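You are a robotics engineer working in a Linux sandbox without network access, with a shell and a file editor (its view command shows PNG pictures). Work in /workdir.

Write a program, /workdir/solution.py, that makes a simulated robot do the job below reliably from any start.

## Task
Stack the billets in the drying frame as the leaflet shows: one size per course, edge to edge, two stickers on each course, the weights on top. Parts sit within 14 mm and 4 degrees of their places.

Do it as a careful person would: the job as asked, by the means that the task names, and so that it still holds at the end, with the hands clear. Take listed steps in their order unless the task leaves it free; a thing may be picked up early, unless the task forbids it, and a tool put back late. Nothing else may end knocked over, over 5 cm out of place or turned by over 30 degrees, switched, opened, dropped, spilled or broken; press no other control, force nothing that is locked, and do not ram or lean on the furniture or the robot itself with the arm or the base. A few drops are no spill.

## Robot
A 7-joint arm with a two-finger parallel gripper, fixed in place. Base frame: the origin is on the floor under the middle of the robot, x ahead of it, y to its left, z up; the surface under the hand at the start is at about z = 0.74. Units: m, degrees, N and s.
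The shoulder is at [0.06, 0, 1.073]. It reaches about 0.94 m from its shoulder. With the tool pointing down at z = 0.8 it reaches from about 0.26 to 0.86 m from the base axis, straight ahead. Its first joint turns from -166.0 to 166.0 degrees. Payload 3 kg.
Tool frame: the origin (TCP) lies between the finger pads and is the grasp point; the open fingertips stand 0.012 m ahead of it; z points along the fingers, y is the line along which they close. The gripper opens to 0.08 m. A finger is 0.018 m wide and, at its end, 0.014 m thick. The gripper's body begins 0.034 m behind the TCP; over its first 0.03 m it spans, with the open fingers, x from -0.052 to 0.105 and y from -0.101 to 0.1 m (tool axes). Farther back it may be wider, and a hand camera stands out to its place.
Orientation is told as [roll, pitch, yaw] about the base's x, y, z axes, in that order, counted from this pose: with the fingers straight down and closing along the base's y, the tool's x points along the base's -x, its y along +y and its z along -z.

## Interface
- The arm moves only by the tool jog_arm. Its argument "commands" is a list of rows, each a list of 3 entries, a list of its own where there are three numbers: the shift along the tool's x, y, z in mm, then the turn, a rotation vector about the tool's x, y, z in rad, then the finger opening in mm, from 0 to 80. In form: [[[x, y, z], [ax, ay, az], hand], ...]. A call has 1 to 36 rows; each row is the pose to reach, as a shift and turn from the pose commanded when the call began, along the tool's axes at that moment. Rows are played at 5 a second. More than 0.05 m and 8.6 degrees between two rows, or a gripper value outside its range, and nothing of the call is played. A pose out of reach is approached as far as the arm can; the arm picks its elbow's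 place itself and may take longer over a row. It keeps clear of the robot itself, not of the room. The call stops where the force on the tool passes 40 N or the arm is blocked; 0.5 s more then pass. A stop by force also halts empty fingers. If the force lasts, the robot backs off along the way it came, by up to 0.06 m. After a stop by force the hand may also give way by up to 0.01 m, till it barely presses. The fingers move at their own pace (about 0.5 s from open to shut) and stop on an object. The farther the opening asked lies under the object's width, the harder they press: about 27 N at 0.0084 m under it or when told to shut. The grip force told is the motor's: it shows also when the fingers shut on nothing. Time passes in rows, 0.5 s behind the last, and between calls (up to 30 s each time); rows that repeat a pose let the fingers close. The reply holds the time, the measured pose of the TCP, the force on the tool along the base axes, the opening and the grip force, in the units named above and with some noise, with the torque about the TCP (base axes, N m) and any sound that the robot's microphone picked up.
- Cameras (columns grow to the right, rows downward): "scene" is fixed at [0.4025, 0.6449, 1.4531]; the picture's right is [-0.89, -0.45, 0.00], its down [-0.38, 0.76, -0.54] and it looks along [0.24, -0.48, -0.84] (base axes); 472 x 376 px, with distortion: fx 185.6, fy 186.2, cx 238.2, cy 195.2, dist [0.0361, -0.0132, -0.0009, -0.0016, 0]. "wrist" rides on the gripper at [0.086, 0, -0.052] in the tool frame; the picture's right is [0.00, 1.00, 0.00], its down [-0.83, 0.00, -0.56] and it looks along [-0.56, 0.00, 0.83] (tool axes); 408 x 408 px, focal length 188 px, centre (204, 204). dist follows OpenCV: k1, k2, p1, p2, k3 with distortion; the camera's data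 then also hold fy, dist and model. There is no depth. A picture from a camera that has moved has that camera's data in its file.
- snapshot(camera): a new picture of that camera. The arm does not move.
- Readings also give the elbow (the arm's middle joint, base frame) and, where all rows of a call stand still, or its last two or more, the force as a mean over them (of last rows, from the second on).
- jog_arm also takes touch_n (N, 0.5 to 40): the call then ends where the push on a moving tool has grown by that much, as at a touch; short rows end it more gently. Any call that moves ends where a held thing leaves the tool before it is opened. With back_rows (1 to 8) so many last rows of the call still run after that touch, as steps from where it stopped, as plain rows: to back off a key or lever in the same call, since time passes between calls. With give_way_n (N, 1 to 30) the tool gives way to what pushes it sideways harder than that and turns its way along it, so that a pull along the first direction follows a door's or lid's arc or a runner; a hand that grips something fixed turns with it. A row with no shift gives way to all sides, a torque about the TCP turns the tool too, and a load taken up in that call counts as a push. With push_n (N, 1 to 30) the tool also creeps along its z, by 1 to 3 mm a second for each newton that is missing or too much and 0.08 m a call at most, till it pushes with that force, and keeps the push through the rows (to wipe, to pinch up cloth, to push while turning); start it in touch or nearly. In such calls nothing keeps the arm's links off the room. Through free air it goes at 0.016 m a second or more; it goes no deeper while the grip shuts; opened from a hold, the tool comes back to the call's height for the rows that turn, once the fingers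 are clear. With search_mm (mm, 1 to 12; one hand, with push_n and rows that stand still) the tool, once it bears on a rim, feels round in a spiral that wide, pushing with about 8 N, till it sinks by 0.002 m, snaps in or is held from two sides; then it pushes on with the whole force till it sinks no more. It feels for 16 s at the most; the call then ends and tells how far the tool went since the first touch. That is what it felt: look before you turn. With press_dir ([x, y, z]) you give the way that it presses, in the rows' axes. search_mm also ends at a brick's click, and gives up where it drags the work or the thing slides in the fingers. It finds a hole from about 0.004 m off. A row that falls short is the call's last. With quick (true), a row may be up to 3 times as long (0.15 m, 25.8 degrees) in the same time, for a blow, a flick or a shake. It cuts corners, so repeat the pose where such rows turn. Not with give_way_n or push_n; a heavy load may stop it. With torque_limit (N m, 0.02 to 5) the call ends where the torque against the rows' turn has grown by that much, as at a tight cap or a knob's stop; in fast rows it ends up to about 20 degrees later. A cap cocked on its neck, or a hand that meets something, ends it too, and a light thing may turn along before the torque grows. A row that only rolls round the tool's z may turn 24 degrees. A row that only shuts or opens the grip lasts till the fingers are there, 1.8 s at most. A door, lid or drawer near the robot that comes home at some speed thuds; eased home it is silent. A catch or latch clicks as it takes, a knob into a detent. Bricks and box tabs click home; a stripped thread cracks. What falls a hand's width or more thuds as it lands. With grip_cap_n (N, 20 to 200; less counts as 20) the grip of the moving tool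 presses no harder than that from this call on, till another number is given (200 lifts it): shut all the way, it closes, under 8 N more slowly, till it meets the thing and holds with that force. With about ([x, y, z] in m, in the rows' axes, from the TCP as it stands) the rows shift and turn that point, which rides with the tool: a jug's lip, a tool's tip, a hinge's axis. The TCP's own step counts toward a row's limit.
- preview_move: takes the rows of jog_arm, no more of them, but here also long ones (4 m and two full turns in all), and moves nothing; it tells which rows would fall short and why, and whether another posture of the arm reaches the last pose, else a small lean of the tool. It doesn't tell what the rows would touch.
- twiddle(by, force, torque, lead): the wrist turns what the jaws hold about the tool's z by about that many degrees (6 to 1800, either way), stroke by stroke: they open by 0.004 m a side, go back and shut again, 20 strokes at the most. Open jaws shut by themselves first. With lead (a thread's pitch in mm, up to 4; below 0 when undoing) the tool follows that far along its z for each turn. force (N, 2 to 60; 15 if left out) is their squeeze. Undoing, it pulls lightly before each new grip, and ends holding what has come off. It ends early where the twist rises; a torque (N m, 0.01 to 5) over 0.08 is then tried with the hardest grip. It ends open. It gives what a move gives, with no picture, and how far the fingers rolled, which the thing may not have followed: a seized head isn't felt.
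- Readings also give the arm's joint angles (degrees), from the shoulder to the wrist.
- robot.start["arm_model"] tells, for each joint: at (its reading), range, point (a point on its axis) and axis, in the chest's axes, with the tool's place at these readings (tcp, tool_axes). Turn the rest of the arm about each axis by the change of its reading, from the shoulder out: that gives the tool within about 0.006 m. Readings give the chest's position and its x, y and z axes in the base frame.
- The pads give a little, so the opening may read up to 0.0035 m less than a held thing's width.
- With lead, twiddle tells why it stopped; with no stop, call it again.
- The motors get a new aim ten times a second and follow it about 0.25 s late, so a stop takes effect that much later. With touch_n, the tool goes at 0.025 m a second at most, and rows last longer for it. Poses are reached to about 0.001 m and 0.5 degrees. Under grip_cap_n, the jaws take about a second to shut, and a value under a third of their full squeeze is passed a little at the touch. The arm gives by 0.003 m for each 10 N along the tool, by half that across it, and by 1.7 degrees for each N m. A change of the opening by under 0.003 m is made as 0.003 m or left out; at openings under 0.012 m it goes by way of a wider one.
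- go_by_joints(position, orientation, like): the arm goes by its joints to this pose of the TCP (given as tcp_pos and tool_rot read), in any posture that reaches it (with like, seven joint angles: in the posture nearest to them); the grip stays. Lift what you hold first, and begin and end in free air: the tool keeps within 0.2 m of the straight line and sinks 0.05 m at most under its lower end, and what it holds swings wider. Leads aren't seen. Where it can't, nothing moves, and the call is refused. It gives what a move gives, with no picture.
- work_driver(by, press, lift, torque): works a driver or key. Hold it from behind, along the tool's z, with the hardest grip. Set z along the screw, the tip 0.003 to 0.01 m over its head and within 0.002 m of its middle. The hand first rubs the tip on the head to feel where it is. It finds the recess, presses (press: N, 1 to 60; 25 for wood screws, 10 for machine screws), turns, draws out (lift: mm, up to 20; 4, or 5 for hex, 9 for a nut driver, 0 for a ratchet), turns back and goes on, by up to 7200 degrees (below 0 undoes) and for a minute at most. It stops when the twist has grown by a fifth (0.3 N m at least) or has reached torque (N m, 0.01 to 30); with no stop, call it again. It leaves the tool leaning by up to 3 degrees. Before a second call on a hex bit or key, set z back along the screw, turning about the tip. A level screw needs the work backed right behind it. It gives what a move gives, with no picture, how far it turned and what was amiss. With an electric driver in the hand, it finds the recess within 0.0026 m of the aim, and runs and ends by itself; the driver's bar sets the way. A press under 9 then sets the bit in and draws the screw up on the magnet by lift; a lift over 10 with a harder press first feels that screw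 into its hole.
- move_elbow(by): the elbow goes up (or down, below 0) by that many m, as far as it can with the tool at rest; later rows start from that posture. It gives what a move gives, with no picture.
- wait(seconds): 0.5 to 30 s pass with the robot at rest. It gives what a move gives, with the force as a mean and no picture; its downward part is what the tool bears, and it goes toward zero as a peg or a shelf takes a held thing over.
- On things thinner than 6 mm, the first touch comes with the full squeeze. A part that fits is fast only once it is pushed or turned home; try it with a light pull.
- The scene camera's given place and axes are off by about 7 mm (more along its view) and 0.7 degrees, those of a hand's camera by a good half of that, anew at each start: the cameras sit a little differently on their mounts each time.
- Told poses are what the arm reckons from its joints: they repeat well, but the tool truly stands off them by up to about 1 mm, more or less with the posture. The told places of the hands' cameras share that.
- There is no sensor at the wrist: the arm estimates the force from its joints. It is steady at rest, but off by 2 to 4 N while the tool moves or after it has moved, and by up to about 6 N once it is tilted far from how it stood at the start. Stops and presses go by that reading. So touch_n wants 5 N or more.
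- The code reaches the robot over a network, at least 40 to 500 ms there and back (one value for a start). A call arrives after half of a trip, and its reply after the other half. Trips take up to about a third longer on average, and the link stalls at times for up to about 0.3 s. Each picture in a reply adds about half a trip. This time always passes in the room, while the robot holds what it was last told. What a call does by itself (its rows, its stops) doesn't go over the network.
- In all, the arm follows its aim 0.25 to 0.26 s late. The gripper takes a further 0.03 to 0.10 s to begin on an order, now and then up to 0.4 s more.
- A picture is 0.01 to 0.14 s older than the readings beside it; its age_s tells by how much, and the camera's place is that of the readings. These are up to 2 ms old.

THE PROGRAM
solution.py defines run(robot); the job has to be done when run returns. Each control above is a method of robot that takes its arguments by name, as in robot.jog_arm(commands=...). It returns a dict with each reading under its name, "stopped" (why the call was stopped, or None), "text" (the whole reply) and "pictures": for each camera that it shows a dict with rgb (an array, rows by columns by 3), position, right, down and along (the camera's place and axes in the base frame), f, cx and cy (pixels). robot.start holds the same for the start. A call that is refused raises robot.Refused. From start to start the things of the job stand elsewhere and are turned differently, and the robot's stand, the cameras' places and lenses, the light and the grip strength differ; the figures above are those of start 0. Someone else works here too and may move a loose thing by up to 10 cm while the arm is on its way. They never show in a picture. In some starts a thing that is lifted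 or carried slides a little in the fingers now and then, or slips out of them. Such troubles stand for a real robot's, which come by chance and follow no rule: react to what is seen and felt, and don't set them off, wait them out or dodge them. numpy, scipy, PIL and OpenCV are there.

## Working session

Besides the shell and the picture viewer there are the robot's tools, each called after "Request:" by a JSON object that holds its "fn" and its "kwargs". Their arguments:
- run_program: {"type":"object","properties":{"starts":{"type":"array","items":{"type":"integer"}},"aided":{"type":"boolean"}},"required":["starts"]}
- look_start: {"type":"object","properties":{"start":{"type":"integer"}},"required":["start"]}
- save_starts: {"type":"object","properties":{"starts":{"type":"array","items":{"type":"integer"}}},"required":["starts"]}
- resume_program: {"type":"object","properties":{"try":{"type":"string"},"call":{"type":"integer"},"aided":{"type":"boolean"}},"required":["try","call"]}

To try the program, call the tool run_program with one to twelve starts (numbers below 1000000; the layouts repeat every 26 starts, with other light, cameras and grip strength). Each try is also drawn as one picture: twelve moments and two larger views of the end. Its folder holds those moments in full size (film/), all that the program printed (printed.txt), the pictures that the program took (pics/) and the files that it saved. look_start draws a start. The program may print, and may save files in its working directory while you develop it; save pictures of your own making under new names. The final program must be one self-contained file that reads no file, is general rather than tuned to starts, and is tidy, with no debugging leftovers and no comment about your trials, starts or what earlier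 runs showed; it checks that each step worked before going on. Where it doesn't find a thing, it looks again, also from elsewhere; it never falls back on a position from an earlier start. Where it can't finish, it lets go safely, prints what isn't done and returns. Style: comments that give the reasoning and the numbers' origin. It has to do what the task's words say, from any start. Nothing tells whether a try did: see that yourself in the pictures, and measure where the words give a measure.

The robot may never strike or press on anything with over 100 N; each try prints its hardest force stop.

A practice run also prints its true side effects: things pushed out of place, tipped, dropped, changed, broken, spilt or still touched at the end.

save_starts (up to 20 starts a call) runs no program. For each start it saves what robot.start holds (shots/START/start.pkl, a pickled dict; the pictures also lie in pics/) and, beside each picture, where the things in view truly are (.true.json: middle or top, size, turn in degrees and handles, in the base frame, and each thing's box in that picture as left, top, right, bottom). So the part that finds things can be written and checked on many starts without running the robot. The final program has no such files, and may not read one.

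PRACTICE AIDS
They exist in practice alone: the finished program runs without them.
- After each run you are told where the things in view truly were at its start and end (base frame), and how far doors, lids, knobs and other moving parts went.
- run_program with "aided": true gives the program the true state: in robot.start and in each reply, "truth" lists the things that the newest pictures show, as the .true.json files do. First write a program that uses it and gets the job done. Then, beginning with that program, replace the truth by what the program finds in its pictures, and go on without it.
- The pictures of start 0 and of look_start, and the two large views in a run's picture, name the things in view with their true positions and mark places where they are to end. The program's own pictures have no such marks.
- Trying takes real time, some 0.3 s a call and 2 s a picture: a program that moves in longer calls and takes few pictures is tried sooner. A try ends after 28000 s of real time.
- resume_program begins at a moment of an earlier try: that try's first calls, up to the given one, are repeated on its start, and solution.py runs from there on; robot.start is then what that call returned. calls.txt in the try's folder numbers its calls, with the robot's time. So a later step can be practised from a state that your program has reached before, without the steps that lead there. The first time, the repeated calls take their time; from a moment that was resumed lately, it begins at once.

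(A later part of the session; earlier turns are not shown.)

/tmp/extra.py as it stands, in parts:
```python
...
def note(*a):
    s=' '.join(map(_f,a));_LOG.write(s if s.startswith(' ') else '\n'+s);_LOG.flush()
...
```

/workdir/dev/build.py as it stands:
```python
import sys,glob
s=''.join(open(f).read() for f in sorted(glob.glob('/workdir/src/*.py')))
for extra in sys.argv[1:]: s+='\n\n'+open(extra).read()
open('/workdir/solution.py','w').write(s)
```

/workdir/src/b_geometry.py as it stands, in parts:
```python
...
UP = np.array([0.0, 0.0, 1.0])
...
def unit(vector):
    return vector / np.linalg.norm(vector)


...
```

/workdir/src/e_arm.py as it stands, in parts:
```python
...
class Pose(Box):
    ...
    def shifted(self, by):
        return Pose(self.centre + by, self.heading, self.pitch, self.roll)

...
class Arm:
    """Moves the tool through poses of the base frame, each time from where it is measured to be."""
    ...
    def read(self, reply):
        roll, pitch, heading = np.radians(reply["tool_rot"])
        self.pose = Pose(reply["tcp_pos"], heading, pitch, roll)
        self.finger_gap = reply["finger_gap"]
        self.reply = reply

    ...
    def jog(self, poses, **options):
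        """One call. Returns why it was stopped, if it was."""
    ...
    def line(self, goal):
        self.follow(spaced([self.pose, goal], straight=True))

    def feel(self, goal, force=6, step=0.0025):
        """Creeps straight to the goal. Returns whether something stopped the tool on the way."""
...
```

Request:
{"fn": "run_program", "kwargs": {"starts": [3,8,9,20,11,0,17,24], "aided": true}}

```text
start 3: the program ran to its end; ended at 2275 s after 1211 calls; force stops 0; side effects: none; picture: runs/039_start3/film.png
truly, at the start (base frame, m): drying frame middle [0.479, 0.009, 0.83], turned 175.0 degrees; short square billet middle [0.4, 0.288, 0.755], turned -88.0 degrees; short square billet middle [0.427, 0.436, 0.755], turned -91.0 degrees; short square billet middle [0.46, -0.238, 0.755], turned -96.0 degrees; short square billet middle [0.424, -0.401, 0.755], turned -87.0 degrees; short square billet middle [0.452, -0.573, 0.755], turned 99.0 degrees; short sticker middle [0.632, 0.315, 0.748], turned -6.0 degrees; short sticker middle [0.64, -0.259, 0.748], turned 3.0 degrees; short narrow billet middle [0.414, 0.362, 0.752], turned -87.0 degrees; short narrow billet middle [0.461, 0.612, 0.752], turned 79.0 degrees; short narrow billet middle [0.443, -0.162, 0.752], turned -92.0 degrees; short narrow billet middle [0.447, -0.477, 0.752], turned -85.0 degrees; short sticker middle [0.688, 0.331, 0.748], turned -1.0 degrees; short sticker middle [0.84, -0.306, 0.748], turned -93.0 degrees; short wide billet middle [0.431, 0.191, 0.749], turned -95.0 degrees; short wide billet middle [0.44, 0.513, 0.749], turned -90.0 degrees
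truly, at the end (base frame, m): drying frame middle [0.479, 0.009, 0.83], turned 175.0 degrees; short square billet middle [0.441, 0.015, 0.785], turned -5.0 degrees; short square billet middle [0.511, 0.005, 0.785], turned 175.0 degrees; short square billet middle [0.406, 0.014, 0.785], turned -5.0 degrees; short square billet middle [0.476, 0.008, 0.785], turned -5.0 degrees; short square billet middle [0.546, 0.003, 0.785], turned 175.0 degrees; short narrow billet middle [0.454, 0.013, 0.828], turned -5.0 degrees; short narrow billet middle [0.541, 0.005, 0.828], turned -5.0 degrees; short narrow billet middle [0.41, 0.017, 0.828], turned -5.0 degrees; short narrow billet middle [0.497, 0.007, 0.828], turned -5.0 degrees; short sticker middle [0.488, 0.108, 0.848], turned -94.0 degrees; short sticker middle [0.471, -0.091, 0.882], turned -94.0 degrees; short wide billet middle [0.535, 0.008, 0.865], turned 174.0 degrees; short wide billet middle [0.477, 0.01, 0.865], turned 174.0 degrees; short wide billet middle [0.419, 0.016, 0.865], turned -6.0 degrees; short sticker middle [0.488, 0.108, 0.882], turned -95.0 degrees
Looking again: the part slipped out of the fingers
Looking again: a weight is not where it was
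Looking again: the part slipped out of the fingers
Looking again: a weight is not where it was
The stack is complete.

start 8: the program ran to its end; ended at 2603 s after 1455 calls; force stops 0; side effects: none; picture: runs/039_start8/film.png
truly, at the start (base frame, m): drying frame middle [0.49, -0.038, 0.83], turned -89.0 degrees; short square billet middle [0.433, 0.232, 0.755], turned -88.0 degrees; short square billet middle [0.554, 0.397, 0.755], turned 89.0 degrees; short square billet middle [0.447, -0.302, 0.755], turned -89.0 degrees; short square billet middle [0.451, -0.442, 0.755], turned -91.0 degrees; short square billet middle [0.413, -0.605, 0.755], turned -88.0 degrees; short sticker middle [0.617, 0.253, 0.748], turned -9.0 degrees; short sticker middle [0.638, -0.309, 0.748], turned -1.0 degrees; short narrow billet middle [0.413, 0.299, 0.752], turned -90.0 degrees; short narrow billet middle [0.433, 0.592, 0.752], turned -90.0 degrees; short narrow billet middle [0.412, -0.231, 0.752], turned -86.0 degrees; short narrow billet middle [0.431, -0.532, 0.752], turned -94.0 degrees; short sticker middle [0.692, 0.204, 0.748], turned -7.0 degrees; short sticker middle [0.687, -0.274, 0.748], turned 3.0 degrees; short wide billet middle [0.406, 0.153, 0.749], turned 91.0 degrees; short wide billet middle [0.42, 0.487, 0.749], turned 102.0 degrees
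truly, at the end (base frame, m): drying frame middle [0.49, -0.038, 0.83], turned -89.0 degrees; short square billet middle [0.493, -0.106, 0.785], turned -89.0 degrees; short narrow billet middle [0.491, -0.103, 0.828], turned -89.0 degrees; short wide billet middle [0.491, -0.097, 0.865], turned 90.0 degrees; short wide billet middle [0.492, -0.038, 0.865], turned 90.0 degrees; short wide billet middle [0.49, 0.02, 0.865], turned -90.0 degrees; short sticker middle [0.59, -0.037, 0.882], turned -179.0 degrees; short sticker middle [0.39, -0.038, 0.882], turned -178.0 degrees; steel weight middle [0.59, -0.037, 0.897], turned 91.0 degrees; steel weight middle [0.535, 0.135, 0.824], turned 92.0 degrees
Looking again: the part slipped out of the fingers
Looking again: the part slipped out of the fingers
Looking again: the part slipped out of the fingers
Looking again: no weight was found that the hand can get at
Looking again: no weight was found that the hand can get at
Looking again: no weight was found that the hand can get at
Looking again: no weight was found that the hand can get at
Looking again: no weight was found that the hand can get at
Looking again: no weight was found that the hand can get at
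Looking again: no weight was found that the hand can get at
Looking again: no weight was found that the hand can get at
Looking again: no weight was found that the hand can get at
Looking again: no weight was found that the hand can get at
Not done. Still to be stacked: {'weight': 1}

start 9: the program ran to its end; ended at 2377 s after 1390 calls; force stops 6, the hardest at 40 N; side effects: none; picture: runs/039_start9/film.png
truly, at the start (base frame, m): drying frame middle [0.461, -0.246, 0.83], turned -140.0 degrees; short square billet middle [0.602, 0.023, 0.755], turned -134.0 degrees; short square billet middle [0.758, 0.05, 0.755], turned -139.0 degrees; short square billet middle [0.276, -0.428, 0.755], turned -137.0 degrees; short square billet middle [0.13, -0.499, 0.755], turned -133.0 degrees; short square billet middle [-0.01, -0.603, 0.755], turned -126.0 degrees; short sticker middle [0.749, -0.15, 0.748], turned -43.0 degrees; short sticker middle [0.283, -0.755, 0.748], turned -11.0 degrees; short narrow billet middle [0.637, 0.075, 0.752], turned -135.0 degrees; short narrow billet middle [0.817, 0.239, 0.752], turned 45.0 degrees; short narrow billet middle [0.308, -0.343, 0.752], turned -135.0 degrees; short narrow billet middle [0.077, -0.54, 0.752], turned -135.0 degrees; short sticker middle [0.781, -0.185, 0.748], turned -44.0 degrees; short sticker middle [0.403, -0.569, 0.748], turned -52.0 degrees; short wide billet middle [0.572, -0.073, 0.749], turned -141.0 degrees; short wide billet middle [0.859, 0.095, 0.749], turned 45.0 degrees
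truly, at the end (base frame, m): drying frame middle [0.461, -0.246, 0.83], turned -140.0 degrees; short square billet middle [0.461, -0.247, 0.785], turned -140.0 degrees; short square billet middle [0.515, -0.203, 0.785], turned 40.0 degrees; short square billet middle [0.408, -0.293, 0.785], turned 40.0 degrees; short square billet middle [0.434, -0.27, 0.785], turned -140.0 degrees; short square billet middle [0.488, -0.226, 0.785], turned -140.0 degrees; short sticker middle [0.526, -0.322, 0.808], turned -50.0 degrees; short sticker middle [0.397, -0.17, 0.882], turned -50.0 degrees; short narrow billet middle [0.446, -0.262, 0.828], turned -140.0 degrees; short narrow billet middle [0.513, -0.205, 0.828], turned -140.0 degrees; short narrow billet middle [0.412, -0.29, 0.828], turned -140.0 degrees; short sticker middle [0.398, -0.168, 0.808], turned 130.0 degrees; short wide billet middle [0.507, -0.21, 0.865], turned -140.0 degrees; short wide billet middle [0.462, -0.25, 0.865], turned -140.0 degrees; short wide billet middle [0.419, -0.289, 0.865], turned -140.0 degrees; short sticker middle [0.526, -0.322, 0.882], turned -50.0 degrees
Looking again: the hand came down on something
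Looking again: the part slipped out of the fingers
Looking again: the part slipped out of the fingers
Looking again: the fingers did not meet the weight's top
Looking again: the fingers did not meet the weight's top
Looking again: the fingers did not meet the weight's top
Looking again: a weight is not where it was
Looking again: the part slipped out of the fingers
Looking again: a finger came down on the stack
The stack is complete.

start 20: the program ran to its end; ended at 1952 s after 977 calls; force stops 0; side effects: none; picture: runs/039_start20/film.png
truly, at the start (base frame, m): drying frame middle [0.477, 0.027, 0.83], turned -90.0 degrees; short square billet middle [0.448, 0.273, 0.755], turned -87.0 degrees; short square billet middle [0.413, 0.43, 0.755], turned -92.0 degrees; short square billet middle [0.443, -0.248, 0.755], turned -90.0 degrees; short square billet middle [0.461, -0.406, 0.755], turned -90.0 degrees; short square billet middle [0.411, -0.542, 0.755], turned 91.0 degrees; short sticker middle [0.646, 0.273, 0.748], turned -4.0 degrees; short sticker middle [0.621, -0.256, 0.748], turned 3.0 degrees; short narrow billet middle [0.429, 0.35, 0.752], turned 85.0 degrees; short narrow billet middle [0.459, 0.586, 0.752], turned -85.0 degrees; short narrow billet middle [0.446, -0.17, 0.752], turned 93.0 degrees; short narrow billet middle [0.399, -0.469, 0.752], turned -88.0 degrees; short sticker middle [0.708, 0.465, 0.748], turned -123.0 degrees; short sticker middle [0.687, -0.389, 0.748], turned -5.0 degrees; short wide billet middle [0.441, 0.204, 0.749], turned -90.0 degrees; short wide billet middle [0.426, 0.504, 0.749], turned -90.0 degrees
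truly, at the end (base frame, m): drying frame middle [0.477, 0.027, 0.83], turned -90.0 degrees; short square billet middle [0.479, -0.041, 0.785], turned 90.0 degrees; short sticker middle [0.576, 0.028, 0.808], turned -180.0 degrees; short narrow billet middle [0.478, -0.038, 0.828], turned 91.0 degrees; short sticker middle [0.575, 0.028, 0.882], turned -180.0 degrees; short sticker middle [0.376, 0.028, 0.848], turned 0.0 degrees; short wide billet middle [0.477, -0.03, 0.865], turned 90.0 degrees; short wide billet middle [0.48, 0.028, 0.865], turned -90.0 degrees; short wide billet middle [0.479, 0.086, 0.865], turned -90.0 degrees; short sticker middle [0.576, 0.029, 0.848], turned -179.0 degrees; steel weight middle [0.577, 0.028, 0.897], turned -90.0 degrees; steel weight middle [0.377, 0.026, 0.897], turned -89.0 degrees
Looking again: the part slipped out of the fingers
Looking again: the part slipped out of the fingers
Looking again: the wide billet lies too close to the frame for this move
Looking again: the part slipped out of the fingers
The stack is complete.

start 11: the program ran to its end; ended at 2205 s after 1196 calls; force stops 0; side effects: none; picture: runs/039_start11/film.png
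truly, at the start (base frame, m): drying frame middle [0.498, 0.078, 0.83], turned -6.0 degrees; short square billet middle [0.397, 0.332, 0.755], turned -92.0 degrees; short square billet middle [0.44, 0.463, 0.755], turned -90.0 degrees; short square billet middle [0.44, -0.188, 0.755], turned -83.0 degrees; short square billet middle [0.426, -0.35, 0.755], turned -85.0 degrees; short square billet middle [0.399, -0.527, 0.755], turned -90.0 degrees; short sticker middle [0.626, 0.342, 0.748], turned 0.0 degrees; short sticker middle [0.687, -0.412, 0.748], turned -142.0 degrees; short narrow billet middle [0.407, 0.404, 0.752], turned -91.0 degrees; short narrow billet middle [0.429, 0.649, 0.752], turned 91.0 degrees; short narrow billet middle [0.404, -0.109, 0.752], turned -87.0 degrees; short narrow billet middle [0.436, -0.427, 0.752], turned -90.0 degrees; short sticker middle [0.679, 0.376, 0.748], turned -3.0 degrees; short sticker middle [0.644, -0.182, 0.748], turned -8.0 degrees; short wide billet middle [0.457, 0.256, 0.749], turned -90.0 degrees; short wide billet middle [0.417, 0.537, 0.749], turned -90.0 degrees
truly, at the end (base frame, m): drying frame middle [0.498, 0.078, 0.83], turned -6.0 degrees; short square billet middle [0.567, 0.074, 0.785], turned 174.0 degrees; short square billet middle [0.497, 0.079, 0.785], turned 174.0 degrees; short square billet middle [0.427, 0.087, 0.785], turned -6.0 degrees; short square billet middle [0.462, 0.084, 0.785], turned -6.0 degrees; short square billet middle [0.532, 0.079, 0.785], turned -6.0 degrees; short sticker middle [0.487, -0.02, 0.848], turned 85.0 degrees; short narrow billet middle [0.475, 0.085, 0.828], turned -6.0 degrees; short narrow billet middle [0.563, 0.076, 0.828], turned 174.0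 degrees; short narrow billet middle [0.431, 0.089, 0.828], turned -6.0 degrees; short narrow billet middle [0.519, 0.081, 0.828], turned -6.0 degrees; short sticker middle [0.509, 0.179, 0.848], turned -96.0 degrees; short sticker middle [0.507, 0.179, 0.808], turned 84.0 degrees; short wide billet middle [0.439, 0.087, 0.865], turned -7.0 degrees; short wide billet middle [0.555, 0.077, 0.865], turned -7.0 degrees; short wide billet middle [0.497, 0.081, 0.865], turned -7.0 degrees
Looking again: the part slipped out of the fingers
Looking again: the part slipped out of the fingers
Looking again: the part slipped out of the fingers
Looking again: the part slipped out of the fingers
Looking again: the part slipped out of the fingers
The stack is complete.

start 0: the program ran to its end; ended at 3469 s after 1740 calls; force stops 0; side effects: none; picture: runs/039_start0/film.png
truly, at the start (base frame, m): drying frame middle [0.529, 0.06, 0.83], turned -91.0 degrees; short square billet middle [0.404, 0.327, 0.755], turned -94.0 degrees; short square billet middle [0.424, 0.486, 0.755], turned -88.0 degrees; short square billet middle [0.457, -0.205, 0.755], turned -87.0 degrees; short square billet middle [0.439, -0.355, 0.755], turned -90.0 degrees; short square billet middle [0.412, -0.542, 0.755], turned -81.0 degrees; short sticker middle [0.656, 0.343, 0.748], turned 139.0 degrees; short sticker middle [0.63, -0.21, 0.748], turned 1.0 degrees; short narrow billet middle [0.402, 0.405, 0.752], turned -90.0 degrees; short narrow billet middle [0.462, 0.652, 0.752], turned -86.0 degrees; short narrow billet middle [0.436, -0.139, 0.752], turned -88.0 degrees; short narrow billet middle [0.527, -0.416, 0.752], turned -91.0 degrees; short sticker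 middle [0.691, 0.486, 0.748], turned 93.0 degrees; short sticker middle [0.8, -0.298, 0.748], turned -177.0 degrees; short wide billet middle [0.31, 0.105, 0.749], turned 7.0 degrees; short wide billet middle [0.479, 0.57, 0.749], turned -89.0 degrees
truly, at the end (base frame, m): drying frame middle [0.529, 0.06, 0.83], turned -91.0 degrees; short square billet middle [0.532, 0.128, 0.785], turned -91.0 degrees; short narrow billet middle [0.531, 0.125, 0.828], turned -91.0 degrees; short wide billet middle [0.533, 0.117, 0.865], turned -91.0 degrees; short wide billet middle [0.53, 0.059, 0.865], turned 89.0 degrees; short wide billet middle [0.53, 0.001, 0.865], turned -91.0 degrees; short sticker middle [0.63, 0.06, 0.882], turned 0.0 degrees; steel weight middle [0.429, 0.061, 0.897], turned 89.0 degrees; steel weight middle [0.465, 0.286, 0.752], turned -28.0 degrees
Looking again: the part slipped out of the fingers
Looking again: the part slipped out of the fingers
Looking again: the part did not come to rest where it should
Looking again: the part did not come to rest where it should
Looking again: the part slipped out of the fingers
Looking again: a weight is not where it was
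Looking again: no weight was found that the hand can get at
Looking again: no weight was found that the hand can get at
Looking again: no weight was found that the hand can get at
Looking again: no weight was found that the hand can get at
Looking again: no weight was found that the hand can get at
Looking again: no weight was found that the hand can get at
Looking again: a weight is not where it was
Looking again: no weight was found that the hand can get at
Looking again: no weight was found that the hand can get at
Looking again: no weight was found that the hand can get at
Not done. Still to be stacked: {'weight': 1}

start 17: the program ran to its end; ended at 1908 s after 989 calls; force stops 0; side effects: none; picture: runs/039_start17/film.png
truly, at the start (base frame, m): drying frame middle [0.499, 0.094, 0.83], turned -88.0 degrees; short square billet middle [0.483, 0.373, 0.755], turned -88.0 degrees; short square billet middle [0.422, 0.519, 0.755], turned -89.0 degrees; short square billet middle [0.422, -0.16, 0.755], turned -91.0 degrees; short square billet middle [0.413, -0.291, 0.755], turned -89.0 degrees; short square billet middle [0.45, -0.473, 0.755], turned -76.0 degrees; short sticker middle [0.692, 0.587, 0.748], turned -114.0 degrees; short sticker middle [0.612, -0.18, 0.748], turned -2.0 degrees; short narrow billet middle [0.423, 0.442, 0.752], turned -88.0 degrees; short narrow billet middle [0.488, 0.706, 0.752], turned -95.0 degrees; short narrow billet middle [0.436, -0.081, 0.752], turned -87.0 degrees; short narrow billet middle [0.41, -0.375, 0.752], turned -88.0 degrees; short sticker middle [0.682, 0.332, 0.748], turned -10.0 degrees; short sticker middle [0.667, -0.184, 0.748], turned -5.0 degrees; short wide billet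 middle [0.473, 0.297, 0.749], turned 88.0 degrees; short wide billet middle [0.399, 0.595, 0.749], turned -93.0 degrees
truly, at the end (base frame, m): drying frame middle [0.499, 0.094, 0.83], turned -88.0 degrees; short square billet middle [0.497, 0.129, 0.785], turned 92.0 degrees; short square billet middle [0.501, 0.059, 0.785], turned -88.0 degrees; short square billet middle [0.496, 0.164, 0.785], turned -88.0 degrees; short square billet middle [0.502, 0.024, 0.785], turned -88.0 degrees; short square billet middle [0.503, 0.095, 0.785], turned -88.0 degrees; short sticker middle [0.398, 0.089, 0.882], turned -178.0 degrees; short narrow billet middle [0.502, 0.117, 0.828], turned -89.0 degrees; short narrow billet middle [0.498, 0.073, 0.828], turned 91.0 degrees; short narrow billet middle [0.501, 0.029, 0.828], turned -89.0 degrees; short narrow billet middle [0.5, 0.161, 0.828], turned -89.0 degrees; short wide billet middle [0.507, 0.035, 0.865], turned -88.0 degrees; short wide billet middle [0.501, 0.093, 0.865], turned -88.0 degrees; short wide billet middle [0.499, 0.151, 0.865], turned -88.0 degrees; short sticker middle [0.599, 0.094, 0.882], turned 2.0 degrees; short sticker middle [0.598, 0.098, 0.848], turned -179.0 degrees
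Looking again: the part slipped out of the fingers
Looking again: the part slipped out of the fingers
The stack is complete.

start 24: the program ran to its end; ended at 2125 s after 1045 calls; force stops 4, the hardest at 40 N; side effects: none; picture: runs/039_start24/film.png
truly, at the start (base frame, m): drying frame middle [0.562, 0.1, 0.83], turned -94.0 degrees; short square billet middle [0.475, 0.38, 0.755], turned -88.0 degrees; short square billet middle [0.459, 0.532, 0.755], turned -90.0 degrees; short square billet middle [0.495, -0.162, 0.755], turned -91.0 degrees; short square billet middle [0.489, -0.305, 0.755], turned -90.0 degrees; short square billet middle [0.492, -0.473, 0.755], turned -73.0 degrees; short sticker middle [0.671, 0.431, 0.748], turned 2.0 degrees; short sticker middle [0.68, -0.151, 0.748], turned -1.0 degrees; short narrow billet middle [0.499, 0.465, 0.752], turned -90.0 degrees; short narrow billet middle [0.528, 0.713, 0.752], turned -80.0 degrees; short narrow billet middle [0.472, -0.087, 0.752], turned -88.0 degrees; short narrow billet middle [0.504, -0.368, 0.752], turned -93.0 degrees; short sticker middle [0.725, 0.399, 0.748], turned -5.0 degrees; short sticker middle [0.732, -0.106, 0.748], turned 5.0 degrees; short wide billet middle [0.47, 0.302, 0.749], turned -92.0 degrees; short wide billet middle [0.543, 0.607, 0.749], turned -95.0 degrees
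truly, at the end (base frame, m): drying frame middle [0.562, 0.1, 0.83], turned -94.0 degrees; short square billet middle [0.558, 0.027, 0.785], turned -94.0 degrees; short narrow billet middle [0.56, 0.076, 0.828], turned -94.0 degrees; short narrow billet middle [0.566, 0.163, 0.828], turned 86.0 degrees; short narrow billet middle [0.559, 0.031, 0.828], turned -94.0 degrees; short sticker middle [0.464, 0.111, 0.848], turned 175.0 degrees; short wide billet middle [0.568, 0.161, 0.865], turned 84.0 degrees; short wide billet middle [0.565, 0.103, 0.865], turned 84.0 degrees; short wide billet middle [0.562, 0.045, 0.865], turned -96.0 degrees; short sticker middle [0.662, 0.095, 0.882], turned -5.0 degrees; short sticker middle [0.462, 0.111, 0.882], turned 175.0 degrees; steel weight middle [0.662, 0.093, 0.897], turned 86.0 degrees; steel weight middle [0.462, 0.106, 0.897], turned 86.0 degrees; leaflet middle [0.979, 0.11, 0.873], turned -90.0 degrees
Looking again: the part slipped out of the fingers
Looking again: the part slipped out of the fingers
Looking again: the part slipped out of the fingers
Looking again: the part slipped out of the fingers
Looking again: the part slipped out of the fingers
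The stack is complete.
```

```bash
cd /workdir && f(){ sed -E 's/ unwind \([^)]*\) -> \([^)]*\)/ UW/g; s/ fit 0 \([^)]*\) \([^)]*\) [0-9.]+//g; s/ frame \(.*//; s/stopped in row ([0-9]+): the force.*/F40 row \1/' | cut -c1-$1; }; echo == 0; awk '/DROP|TROUBLE/{f=1} f' runs/039_start0/log.txt | grep -E "TROUBLE|survey|wei" | f 210 | uniq | head -42; for s in 9 24 3; do echo == $s; grep -E "TROUBLE|40 N|centred" -B1 runs/039_start$s/log.txt | grep -v "^--" | f 230; done
```

```text
== 0
TROUBLE the part slipped out of the fingers (727.2 96.3 963.9) (-0.10 0.60 -0.40) 296.6 (heard: thud)
survey {} ((weight (725.4 91.5) 14.0))
2 carry wei (725 91) -14 t371 see (-0.40 -0.40) 0.01 0.96 see (0.38 -0.33) 0.12 1.0 grip 24.8 27.2 DROP (482.3 307.3 990.1)
TROUBLE the part slipped out of the fingers (428.0 326.6 990.2) (0.90 0.80 -0.30) 408.3 ()
survey {'weight': 1} ()
10 carry wei (419 -216) 0 t1020 see (-0.25 0.09) -0.06 1.0 see (1.4 -0.11) 0.14 0.77 grip 24.8 26.8 STOP (0.20 0.30 12.0) (0.00 -1.5 -4.5) (0.23 0.16 0.01) STOP (0.40 0.30 12.0) (0.10 -1.7 -5.0) (0.12 0.01 0.14
TROUBLE the part did not come to rest where it should (342.1 338.3 779.7) (0.10 -1.7 -5.0) 1053.8 () STOP (0.22 0.37 2.1) (-1.0 -0.80 -3.6) (0.11 0.13 0.19)
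survey {'weight': 1} ((weight (419.9 -217.0) 14.0))
survey {'weight': 1} ((weight (419.8 -217.1) 14.0))
10 carry wei (419 -217) 0 t1179 see (-0.26 0.05) -0.01 1.0 see (1.6 -0.13) 0.07 0.77 grip 24.8 27.3 STOP (0.10 -0.66 14.9) (-0.40 0.10 -5.1) (-0.07 -0.02 0.31) STOP (0.30 -0.46 15.0) (0.10 -1.3 -5.6) (0.06 0.14
TROUBLE the part did not come to rest where it should (366.0 315.8 782.7) (0.10 -1.3 -5.6) 1239.7 () STOP (1.1 -0.63 4.8) (0.50 -2.1 -5.1) (0.21 0.13 0.00) STOP (1.1 -0.53 4.8) (0.80 -2.0 -4.8) (0.21 0.07 0.04)
survey {'weight': 1} ((weight (421.6 -218.4) 14.0))
survey {'weight': 1} ((weight (421.5 -218.5) 14.0))
18 stack wei (421 -218) 22 t1921 see (0.38 -0.18) 0.11 1.0 see (-0.32 0.17) 0.01 0.86 grip 24.8 27.5 DROP (434.6 41.1 989.4)
TROUBLE the part slipped out of the fingers (429.2 63.2 990.7) (0.30 -3.0 0.20) 1950.4 ()
survey {'weight': 2} ()
18 carry wei (446 66) 13 t2050 see (-0.41 0.63) -0.10 0.77 see (-0.08 -0.33) 0.03 0.75 grip 25.0 26.5 down (0.04 -0.36 -0.40)
survey {'weight': 1} ()
18 carry wei (45 203) 33 t2217 see (-62.9 3.9) 11.6 0
TROUBLE a weight is not where it was (39.3 205.0 989.5) (-1.8 -3.3 1.0) 2240.5 (out of reach, approached as far as the arm can: row 1)
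survey {'weight': 1} ()
survey {'weight': 1} () centred 24.1 centred 24.3
18 stack wei (294 -373) 22 t2387 see (-0.03 -0.00) -0.03 1.0 see (0.20 -0.13) -0.07 0.97 grip 24.8 27.0 held (0.62 -0.38) (-0.04 0.02) 100.6 48 thread (0.97 -0.74 -0.23) thread (0.97 -0.74 -0.23)
TROUBLE no weight was found that the hand can get at (430.1 64.2 989.9) (-0.70 -1.5 -1.0) 2434.1 ()
survey {'weight': 1} ()
TROUBLE no weight was found that the hand can get at (241.2 518.7 1015.5) (1.0 -2.0 -0.20) 2531.1 ()
survey {'weight': 1} ()
TROUBLE no weight was found that the hand can get at (319.0 484.5 1015.3) (0.60 -2.3 1.8) 2645.0 ()
survey {'weight': 1} ()
TROUBLE no weight was found that the hand can get at (271.7 507.3 1015.5) (1.3 -2.1 0.10) 2753.7 ()
survey {'weight': 1} ()
TROUBLE no weight was found that the hand can get at (223.3 525.6 1015.3) (1.6 -0.20 0.10) 2867.6 ()
survey {'weight': 1} ()
TROUBLE no weight was found that the hand can get at (302.4 493.4 1014.4) (1.3 -1.2 -1.3) 2981.5 ()
survey {'weight': 1} ()
19 carry wei (468 287) 1 t3094 see (-0.02 -0.84) -0.21 0
TROUBLE a weight is not where it was (467.8 288.0 989.0) (0.90 -0.50 1.4) 3113.9 ()
survey {'weight': 1} ()
TROUBLE no weight was found that the hand can get at (204.1 530.0 1014.9) (0.80 -0.70 -0.10) 3217.9 ()
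survey {'weight': 1} ()
TROUBLE no weight was found that the hand can get at (284.5 501.8 1014.5) (0.20 -1.4 1.1) 3332.2 ()
survey {'weight': 1} ()
== 9
1 carry wei (615 -394) 14 t125 see (-0.08 1.0) 0.22 0.97 see (-0.44 -0.07) -0.11 0.98 STOP (0.50 -0.16 12.5) (-0.40 -0.30 2.3) (0.44 -0.07 0.09) STOP (0.70 -0.56 12.4) (-0.70 -1.3 1.2) (0.59 -0.23 -0.01)
TROUBLE the hand came down on something (616.1 -396.3 769.0) (-0.70 -1.3 1.2) 143.0 ()
10 carry wei (258 -392) 7 t816 see (0.56 -0.24) -0.11 0.92 see (-0.69 -0.07) -0.06 0.71 grip 25.0 22.0
TROUBLE the part slipped out of the fingers (258.2 -393.5 925.0) (1.7 -0.60 0.10) 836.0 (heard: thud)
10 carry wei (256 -394) 7 t892 see (0.49 -0.31) 0.09 1.0 see (-0.20 0.39) 0.08 0.73 grip 25.0 22.1 DROP (167.9 -465.1 990.3)
TROUBLE the part slipped out of the fingers (103.4 -501.2 990.1) (0.90 0.50 1.0) 921.6 ()
18 drag wei (95 -461) 12 t1447 see (-1.3 0.36) -0.10 0.98 see (1.0 -0.54) -0.08 1.0 STOP (-1.1 -1.4 4.7) (1.1 -0.30 2.9) (0.35 -0.08 -0.13) STOP (-1.0 -1.9 4.3) (1.2 0.00 1.4) (0.31 0.07 -0.04)
TROUBLE the fingers did not meet the weight's top (101.7 -457.1 776.6) (1.2 0.00 1.4) 1465.6 ()
survey {} ()
18 drag wei (95 -461) 12 t1520 see (0.13 0.99) -0.20 1.0 see (-0.02 3.3) -1.6 0.84 top (0.16 0.32 0.41) dragged (22.6 19.8 0.30) (0.10 -1.0 2.9) F40 row 5
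18 drag wei (93 -465) 12 t1546 see (0.37 -4.4) 1.8 1.0 see (0.33 -0.02) -0.22 0.97 STOP (0.28 -0.51 6.0) (1.1 -1.6 2.6) (0.44 -0.12 -0.12) STOP (0.08 -0.51 5.8) (0.40 -1.8 3.6) (0.49 -0.07 -0.10)
TROUBLE the fingers did not meet the weight's top (123.3 -477.9 778.1) (0.40 -1.8 3.6) 1563.9 ()
survey {} ()
18 drag wei (95 -461) 12 t1618 see (0.11 -0.85) -0.16 1.0 see (-0.05 -3.7) -1.9 0.80 top (0.19 -0.34 0.61) dragged (22.9 20.4 0.10) (1.1 -1.2 3.8) F40 row 5
18 drag wei (93 -464) 12 t1644 see (-0.04 3.5) 1.9 1.0 see (-0.29 0.76) 0.13 1.0 STOP (0.24 0.05 6.0) (0.60 -1.1 1.4) (0.46 -0.19 -0.16) STOP (0.44 -0.15 5.9) (0.50 -1.3 2.1) (0.34 -0.09 -0.01)
TROUBLE the fingers did not meet the weight's top (82.8 -433.6 778.2) (0.50 -1.3 2.1) 1662.7 ()
survey {} ()
18 drag wei (95 -461) 12 t1719 see (-0.08 -0.51) -0.26 1.0 see (0.45 -3.6) -1.7 0.77 top (0.04 -0.72 0.51) dragged (22.7 18.9 0.60) (1.5 -1.1 1.8) F40 row 4
18 drag wei (93 -466) 12 t1743 see (-2.8 3.9) 1.5 1.0 see (-0.13 -3.1) -1.6 0.82 top (-0.07 -0.79 0.61) dragged (21.9 19.6 0.10) (0.20 -0.90 1.8) F40 row 6
18 drag wei (92 -464) 12 t1762 see (0.59 3.4) 1.7 1.0 see (-8.0 -2.7) -1.7 0
TROUBLE a weight is not where it was (113.3 -486.7 849.2) (0.90 -1.6 2.6) 1769.1 ()
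survey {} ()
18 drag wei (95 -462) -12 t1825 see (-0.17 -0.00) -0.08 1.0 see (0.82 -0.74) -0.02 1.0 top (0.12 0.09 0.51) dragged (9.2 6.8 0.10) (0.20 0.10 4.1) F40 row 9
18 drag wei (82 -475) 12 t1848 see (-1.8 -1.8) -0.45 0.90 see (0.73 -0.23) -0.15 0.87 top (-0.23 -0.85 0.71) dragged (21.0 19.2 -0.10) (0.90 -0.20 5.3) F40 row 6
18 stack wei (155 -489) 22 t1893 see (-0.60 -4.1) 0.11 1.0 see (-0.20 -0.12) -0.03 0.98 grip 25.0 21.9 DROP (386.4 -229.5 989.3)
TROUBLE the part slipped out of the fingers (398.1 -176.8 990.5) (0.50 -0.80 2.3) 1917.1 ()
survey {} ((weight (736.8 389.0) 14.0)) STOP (0.59 -0.37 10.4) (1.5 -1.2 1.8) (0.21 -0.03 -0.22) STOP (0.39 -0.17 10.2) (1.2 -1.3 1.5) (0.45 -0.02 -0.37)
TROUBLE a finger came down on the stack (397.7 -168.8 900.9) (1.2 -1.3 1.5) 1982.5 ()
18 carry wei (397 -253) 0 t2176 see (1.1 -0.30) 0.05 0.94 see (-0.18 -0.36) 0.00 0.98 grip 25.0 21.5 down (0.82 -0.14 -0.90)
survey {} () centred 24.2 centred 24.2
== 24
0 carry wei (746 140) 14 t75 see (0.44 -0.42) 0.01 1.0 see (0.29 0.17) 0.04 1.0 grip 24.8 22.9 DROP (755.8 -270.8 990.5)
TROUBLE the part slipped out of the fingers (740.8 -317.8 989.9) (-0.10 -0.40 -2.3) 130.7 () frame 0.92
4 carry wei (787 159) 30 t573 see (-3.6 -0.68) 0.26 1.0 see (0.45 -0.34) 0.06 1.0 grip 24.8 23.4
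TROUBLE the part slipped out of the fingers (465.8 389.4 991.1) (0.10 1.4 -1.4) 600.7 (heard: thud)
18 stack wei (457 -189) 22 t1612 see (-1.3 -1.1) 0.05 1.0 see (-0.34 -0.23) -0.04 0.89 grip 24.8 23.1
TROUBLE the part slipped out of the fingers (458.4 -189.0 867.1) (-0.30 -1.2 -1.2) 1632.5 ()
18 stack wei (456 -189) 22 t1697 see (0.16 -0.31) 0.13 0.97 see (0.76 0.22) -0.03 1.0 grip 24.8 23.6
TROUBLE the part slipped out of the fingers (455.0 -190.8 990.5) (0.40 -2.0 -1.0) 1721.3 (heard: thud)
18 stack wei (455 -190) 22 t1783 see (-0.24 -0.46) 0.24 1.0 see (0.06 -0.11) -0.36 0.89 grip 24.8 22.9 DROP (484.7 -46.8 990.9)
TROUBLE the part slipped out of the fingers (480.5 28.4 989.4) (0.90 -1.6 -1.7) 1812.7 ()
survey {} ((weight (492.1 -136.8) 14.0)) centred 24.4 centred 24.4
18 drag wei (492 -136) 12 t1904 see (-0.05 -0.07) 0.01 1.0 see (0.06 1.0) 0.13 1.0 top (0.03 -0.26 0.41) dragged (-55.3 57.4 0.00) (0.20 -1.7 0.40) F40 row 2
18 drag wei (491 -136) 12 t1927 see (0.02 -0.49) -0.08 0.97 see (-0.19 0.92) 0.03 1.0 top (0.12 0.07 0.41) dragged (-54.6 57.6 0.30) (-0.20 0.20 -1.9) F40 row 3
18 drag wei (492 -136) 12 t1947 see (-0.57 -0.20) -0.07 1.0 see (0.00 0.71) 0.05 1.0 top (0.32 -0.28 0.41) dragged (-51.5 55.0 0.60) (0.60 0.00 -0.50) F40 row 7
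18 drag wei (495 -138) -12 t1968 see (-1.4 0.31) -1.2 0.84 see (0.36 -0.68) 0.07 0.70 top (0.38 -0.15 0.51) dragged (-55.0 57.8 0.30) (0.60 -1.1 -1.2) F40 row 3
== 3
18 stack wei (392 -399) 22 t1253 see (1.7 -1.1) 0.23 1.0 see (0.57 -0.57) -0.06 0.95 grip 24.8 43.9 DROP (526.0 -82.1 989.3)
TROUBLE the part slipped out of the fingers (521.5 -4.6 990.0) (-1.1 -1.6 1.8) 1279.2 ()
18 carry wei (533 -32) 0 t1517 see (-0.14 -0.53) 0.10 0.92 see (8.6 0.22) 0.01 0
TROUBLE a weight is not where it was (527.2 -32.9 969.0) (-1.1 -0.90 1.3) 1550.0 ()
18 carry wei (533 -32) 0 t1643 see (-0.54 0.84) 0.14 0.89 see (-0.52 0.20) -0.06 0.91 grip 24.8 44.0 down (0.41 0.27 -1.3)
survey {} () centred 24.1 centred 24.1
19 stack wei (730 74) 22 t1853 see (-2.0 0.80) -0.33 1.0 see (0.83 -0.11) -0.18 0.79 grip 24.8 43.5 DROP (546.8 -63.3 990.2)
TROUBLE the part slipped out of the fingers (497.5 -83.6 989.8) (0.20 -1.8 1.3) 1878.9 ()
19 carry wei (688 -47) -4 t1973 see (-0.06 -0.86) -0.18 0.79 see (-0.13 -0.69) -0.03 0
TROUBLE a weight is not where it was (694.6 -50.5 843.6) (-1.1 -1.6 0.70) 2003.9 ()
19 carry wei (688 -47) 4 t2100 see (0.24 0.53) -0.12 0.89 see (-0.05 -0.29) 0.05 0.85 grip 24.8 44.2 down (0.01 -0.13 -0.60)
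survey {} () centred 24.1
```

```bash
cd /workdir; cat dev/x_drag.py | head -50; cat dev/t27.py; grep -n "push_n" runs/039_start24/calls.txt | cut -c1-260 | tail -8
```

```text
def run(robot):
    arm=Arm(robot);arm.opening=0.
    home=arm.pose;way=unit(np.array([.0059,-.0005,0]));done=0.
    def go(name,step,pitch,push,heading=0,n=.024):
        nonlocal done
        p=Pose(home.centre+way*done,home.heading+np.radians(heading),np.radians(pitch))
        arm.line(arm.pose.shifted(UP*.012));arm.line(p.shifted(UP*.012));arm.feel(p.shifted(-.008*UP),step=.0015)
        out=[]
        for d in (1,-1):
            s=arm.pose;k=int(n/step)
            st=arm.jog([s]*4+[s.shifted(way*d*step*j) for j in range(1,k+1)],push_n=push,press_dir=(-UP@s.axes).tolist())
            m=(arm.pose.centre-s.centre)@way;done+=m
            out+=[m*1e3,st[:18] if st else 'ok',arm.reply['wrist_force']]
            if st: break
        note(name,*out,'q',arm.reply['joint angles'][3:6])
    go('same',.006,0,8);go('slow',.002,0,8);go('soft',.006,0,5);go('p12',.006,12,8);go('p-12',.006,-12,8);go('h45',.006,0,8,45);go('h-45',.006,0,8,-45);go('fast',.012,0,8);go('same',.006,0,8)
import glob,re,numpy as np
n={};bad=[]
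for f in sorted(glob.glob('runs/0[23][0-9]_*/log.txt')):
    if f<'runs/029': continue
    L=open(f).read().split('\n')
    for i,l in enumerate(L):
        m=re.match(r'\d+ drag (\w+) \((-?\d+) (-?\d+)\) (-?\d+) .*dragged \((\S+) (\S+) (\S+)\) \((.*?)\) (.*)',l)
        if not m: continue
        k=m[1];n[k]=n.get(k,0)+1
        nx=next((x for x in L[i+1:i+4] if re.match(r'\d+ \w+ '+k,x)),'');s=re.search(r'see \((\S+) (\S+)\) (\S+) (\S+)',nx)
        off=np.hypot(float(s[1]),float(s[2])) if s else -1
        if abs(float(m[7]))>2 or m[9]!='None' or off>7 or (s and float(s[4])<.6): print(f[5:-8],m[1],m[2],m[3],'pitch',m[4],m[5],m[6],m[7],'F',m[8],m[9][:50],'| next',s and s.groups())
print(n)
```

```bash
cd /workdir && awk '$0~/ 19(1[5-9]|2[0-9])\.[0-9]/' runs/039_start24/calls.txt | cut -c1-200 | head -20; awk '$1>1915 && $1<1930' runs/039_start24/post.txt | cut -c1-140;  awk '$0~/ 18(3[5-9]|4[0-9])\.[0-9]/' runs/039_start9/calls.txt | cut -c1-200 | head -20; awk '$1>1835 && $1<1850' runs/039_start9/post.txt | cut -c1-140; python dev/t27.py | tail -1
```

```text
935 1915.1 s snapshot
936 1916.4 s jog_arm
937 1918.1 s jog_arm
938 1920.9 s jog_arm
939 1922.6 s jog_arm
940 1923.7 s jog_arm
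941 1925.3 s jog_arm
942 1927.6 s jog_arm
943 1929.5 s jog_arm
944 1929.7 s snapshot
1916.4 0.4859 -0.1303 0.8483 0.1 12.1 -46.2 -5.9 11.6 -12.0 140.3 12.9 39.8 17.6 0.1998 -0.032 1.3659
1918.1 0.4853 -0.1296 0.807 0.1 12.1 -45.7 -6.8 17.9 -10.4 139.7 16.2 34.5 14.5 0.2309 -0.035 1.3489
1920.9 0.485 -0.1292 0.7723 -0.3 11.8 -45.8 -7.6 23.4 -8.8 138.6 18.4 30.1 12.9 0.2571 -0.039 1.331
1922.6 0.4851 -0.1298 0.7687 0.0 12.1 -46.2 -8.1 24.0 -8.4 138.3 19.3 29.9 12.4 0.2593 -0.0411 1.3281
1923.7 0.4853 -0.13 0.7687 0.0 12.1 -46.2 -8.1 24.0 -8.4 138.2 19.3 29.9 12.4 0.2593 -0.0411 1.3281
1925.3 0.4857 -0.1296 0.7988 0.1 12.1 -46.2 -7.1 19.2 -9.9 139.4 17.0 33.4 14.3 0.2372 -0.0361 1.3451
1927.6 0.4851 -0.1294 0.99 0.1 12.1 -46.2 -5.7 -5.9 -13.0 136.2 5.0 60.3 24.7 0.1059 -0.0229 1.3958
1929.5 0.4645 -0.1507 0.9897 0.2 12.1 -46.2 -7.4 -7.9 -14.7 138.4 3.6 60.3 22.4 0.0929 -0.0251 1.3971
1046 1836.2 s jog_arm
1047 1836.3 s snapshot
1048 1837.3 s jog_arm
1049 1838.9 s jog_arm
1050 1841.4 s jog_arm
1051 1842.9 s jog_arm
1052 1845.2 s jog_arm
1053 1846.6 s jog_arm
1054 1848.8 s jog_arm
1836.2 0.0936 -0.4644 0.8491 0.3 -12.0 -137.2 -55.8 11.2 -29.0 148.4 -15.6 14.8 68.0 0.1011 -0.132 1.3688
1837.3 0.0937 -0.4644 0.8491 0.3 -12.0 -137.2 -55.8 11.2 -29.0 148.4 -15.6 14.8 68.0 0.1011 -0.132 1.3688
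1838.9 0.0935 -0.4636 0.807 0.3 -11.9 -136.7 -58.8 19.0 -25.1 147.6 -11.3 8.1 65.6 0.1201 -0.1669 1.347
1841.4 0.0926 -0.4634 0.7722 -0.4 -12.2 -136.6 -60.4 25.6 -22.9 145.9 -9.8 3.8 65.6 0.1329 -0.1939 1.3249
1842.9 0.0934 -0.4634 0.7688 -0.2 -11.7 -137.1 -61.7 26.0 -21.6 145.6 -9.1 3.7 65.4 0.132 -0.1971 1.3229
1845.2 0.0807 -0.4772 0.7689 -0.1 -11.5 -137.0 -65.7 26.8 -19.5 143.3 -8.7 4.6 62.9 0.122 -0.204 1.32
1846.6 0.0814 -0.477 0.7991 0.0 -11.6 -137.0 -63.2 21.4 -22.2 144.9 -9.5 8.3 62.8 0.116 -0.1799 1.3388
1848.8 0.0807 -0.4771 0.9902 0.0 -11.6 -137.0 -56.0 -9.6 -29.8 143.0 -21.7 40.0 67.4 0.0359 -0.0379 1.397
{'wei': 93, 'nar': 38, 'wid': 43, 'sti': 74, 'squ': 8}
```

```bash
cd /workdir && cat > dev/x_drag2.py <<'EOF'
def run(robot):
    arm=Arm(robot);home=arm.pose
    def st(): return '%.1f'%((arm.pose.centre-home.centre)[2]*1e3),arm.reply['wrist_force'],(arm.reply['stopped'] or 'ok')[:40]
    def touch():
        arm.line(home.shifted(UP*.012));arm.feel(home.shifted(-.011*UP),step=.0015);note('touch',*st())
    note('begin',*st())
    for push in (18,12,8):
        s=arm.pose;arm.jog([s]*10,push_n=push,press_dir=(-UP@s.axes).tolist());note(' still',push,*st());touch()
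    for k in range(6):
        s=arm.pose;arm.jog([s.shifted(-.0015*UP)]*2);note(' deeper',*st())
    s=arm.pose;arm.jog([s]*2);note(' zero',*st())
    way=unit(np.array([.69,-.72,0]))
    for d in (1,-1):
        s=arm.pose;arm.jog([s.shifted(way*d*.006*j) for j in (1,2,3,4,5,5)]);note(' plain',(arm.pose.centre-s.centre)@way*1e3,*st())
    s=arm.pose;arm.jog([s]*6,push_n=18,press_dir=(-UP@s.axes).tolist());note(' still',*st())
    note(arm.reply['text'][:600])
    print(open('log.txt').read())
EOF
cat dev/devtools.py dev/x_drag2.py > /tmp/extra.py && python dev/build.py /tmp/extra.py
```

```text
(no output)
```

Request:
{"fn": "resume_program", "kwargs": {"try": "039_start24", "call": 939, "aided": true}}

```text
start 24: the program ran to its end; ended at 1955 s after 19 calls; force stops 1, the hardest at 40 N; side effects: ds weight2 is still touched; picture: runs/040_start24/film.png
truly, at the start (base frame, m): drying frame middle [0.562, 0.1, 0.83], turned -94.0 degrees; short square billet middle [0.475, 0.38, 0.755], turned -88.0 degrees; short square billet middle [0.459, 0.532, 0.755], turned -90.0 degrees; short square billet middle [0.495, -0.162, 0.755], turned -91.0 degrees; short square billet middle [0.489, -0.305, 0.755], turned -90.0 degrees; short square billet middle [0.492, -0.473, 0.755], turned -73.0 degrees; short sticker middle [0.671, 0.431, 0.748], turned 2.0 degrees; short sticker middle [0.68, -0.151, 0.748], turned -1.0 degrees; short narrow billet middle [0.499, 0.465, 0.752], turned -90.0 degrees; short narrow billet middle [0.528, 0.713, 0.752], turned -80.0 degrees; short narrow billet middle [0.472, -0.087, 0.752], turned -88.0 degrees; short narrow billet middle [0.504, -0.368, 0.752], turned -93.0 degrees; short sticker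 middle [0.725, 0.399, 0.748], turned -5.0 degrees; short sticker middle [0.732, -0.106, 0.748], turned 5.0 degrees; short wide billet middle [0.47, 0.302, 0.749], turned -92.0 degrees; short wide billet middle [0.543, 0.607, 0.749], turned -95.0 degrees
truly, at the end (base frame, m): drying frame middle [0.562, 0.1, 0.83], turned -94.0 degrees; short square billet middle [0.558, 0.027, 0.785], turned -94.0 degrees; short narrow billet middle [0.56, 0.076, 0.828], turned -94.0 degrees; short narrow billet middle [0.566, 0.163, 0.828], turned 86.0 degrees; short narrow billet middle [0.559, 0.031, 0.828], turned -94.0 degrees; short wide billet middle [0.568, 0.161, 0.865], turned 84.0 degrees; short wide billet middle [0.565, 0.103, 0.865], turned 84.0 degrees; short wide billet middle [0.561, 0.045, 0.865], turned -96.0 degrees; short sticker middle [0.662, 0.095, 0.882], turned -5.0 degrees; short sticker middle [0.462, 0.111, 0.882], turned 175.0 degrees; steel weight middle [0.761, -0.283, 0.747], turned 38.0 degrees; steel weight middle [0.499, -0.141, 0.747], turned 43.0 degrees

begin 0.0 (0.50 -1.1 0.00) stopped in row 5: the force on the tool  still 18 0.0 (0.20 -1.7 0.40) stopped in row 2: the force on the tool 
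touch -0.2 (0.20 -0.60 -0.50) stopped in row 10: the force on the tool still 12 -0.3 (-3.5 1.6 22.0) ok
touch -0.1 (0.90 -1.3 -1.4) stopped in row 8: the force on the tool  still 8 -0.2 (-2.5 0.30 9.6) ok
touch 0.2 (0.10 -0.40 -0.40) stopped in row 8: the force on the tool  deeper 0.0 (0.00 0.30 1.5) ok deeper 0.0 (-1.5 1.0 7.3) ok deeper -0.4 (-2.3 -0.30 11.0) ok deeper -0.4 (-4.0 1.4 19.8) ok deeper -0.5 (-3.7 0.90 18.5) ok deeper -0.5 (-6.4 1.0 24.8) ok zero -0.5 (-6.2 0.90 24.8) ok plain 30.0 -0.4 (-3.1 3.8 23.8) ok plain -25.4 -0.6 (4.4 -5.5 19.9) ok still -0.6 (5.4 -5.4 20.2) ok
clock: 1955.2
tcp_pos: [0.489, -0.1328, 0.7684]
tool_rot: [0.0, 11.3, -46.4]
wrist_force: [5.4, -5.4, 20.2]
mean force: [5.99, -5.61, 18.0]
moment: [-0.17, 0.11, 0.11]
finger_gap: 0.0795
gripper_force: 0.0
joint angles: [-8.0, 24.4, -8.6, 137.8, 19.1, 29.3, 12.6]
elbow: [0.261, -0.0408, 1.3268]
joints allow a turn about the tool's z of: [130.0, -280.0]
chest position: [-0.0002, 0.0, 1.0728]
chest axes: [[1.0, 0.0, 0.0002], [0.0, 1.0, 0.0], [-0.0002, 0.0, 1.0]]
stops so far: 1, the hardest at 40 N
```

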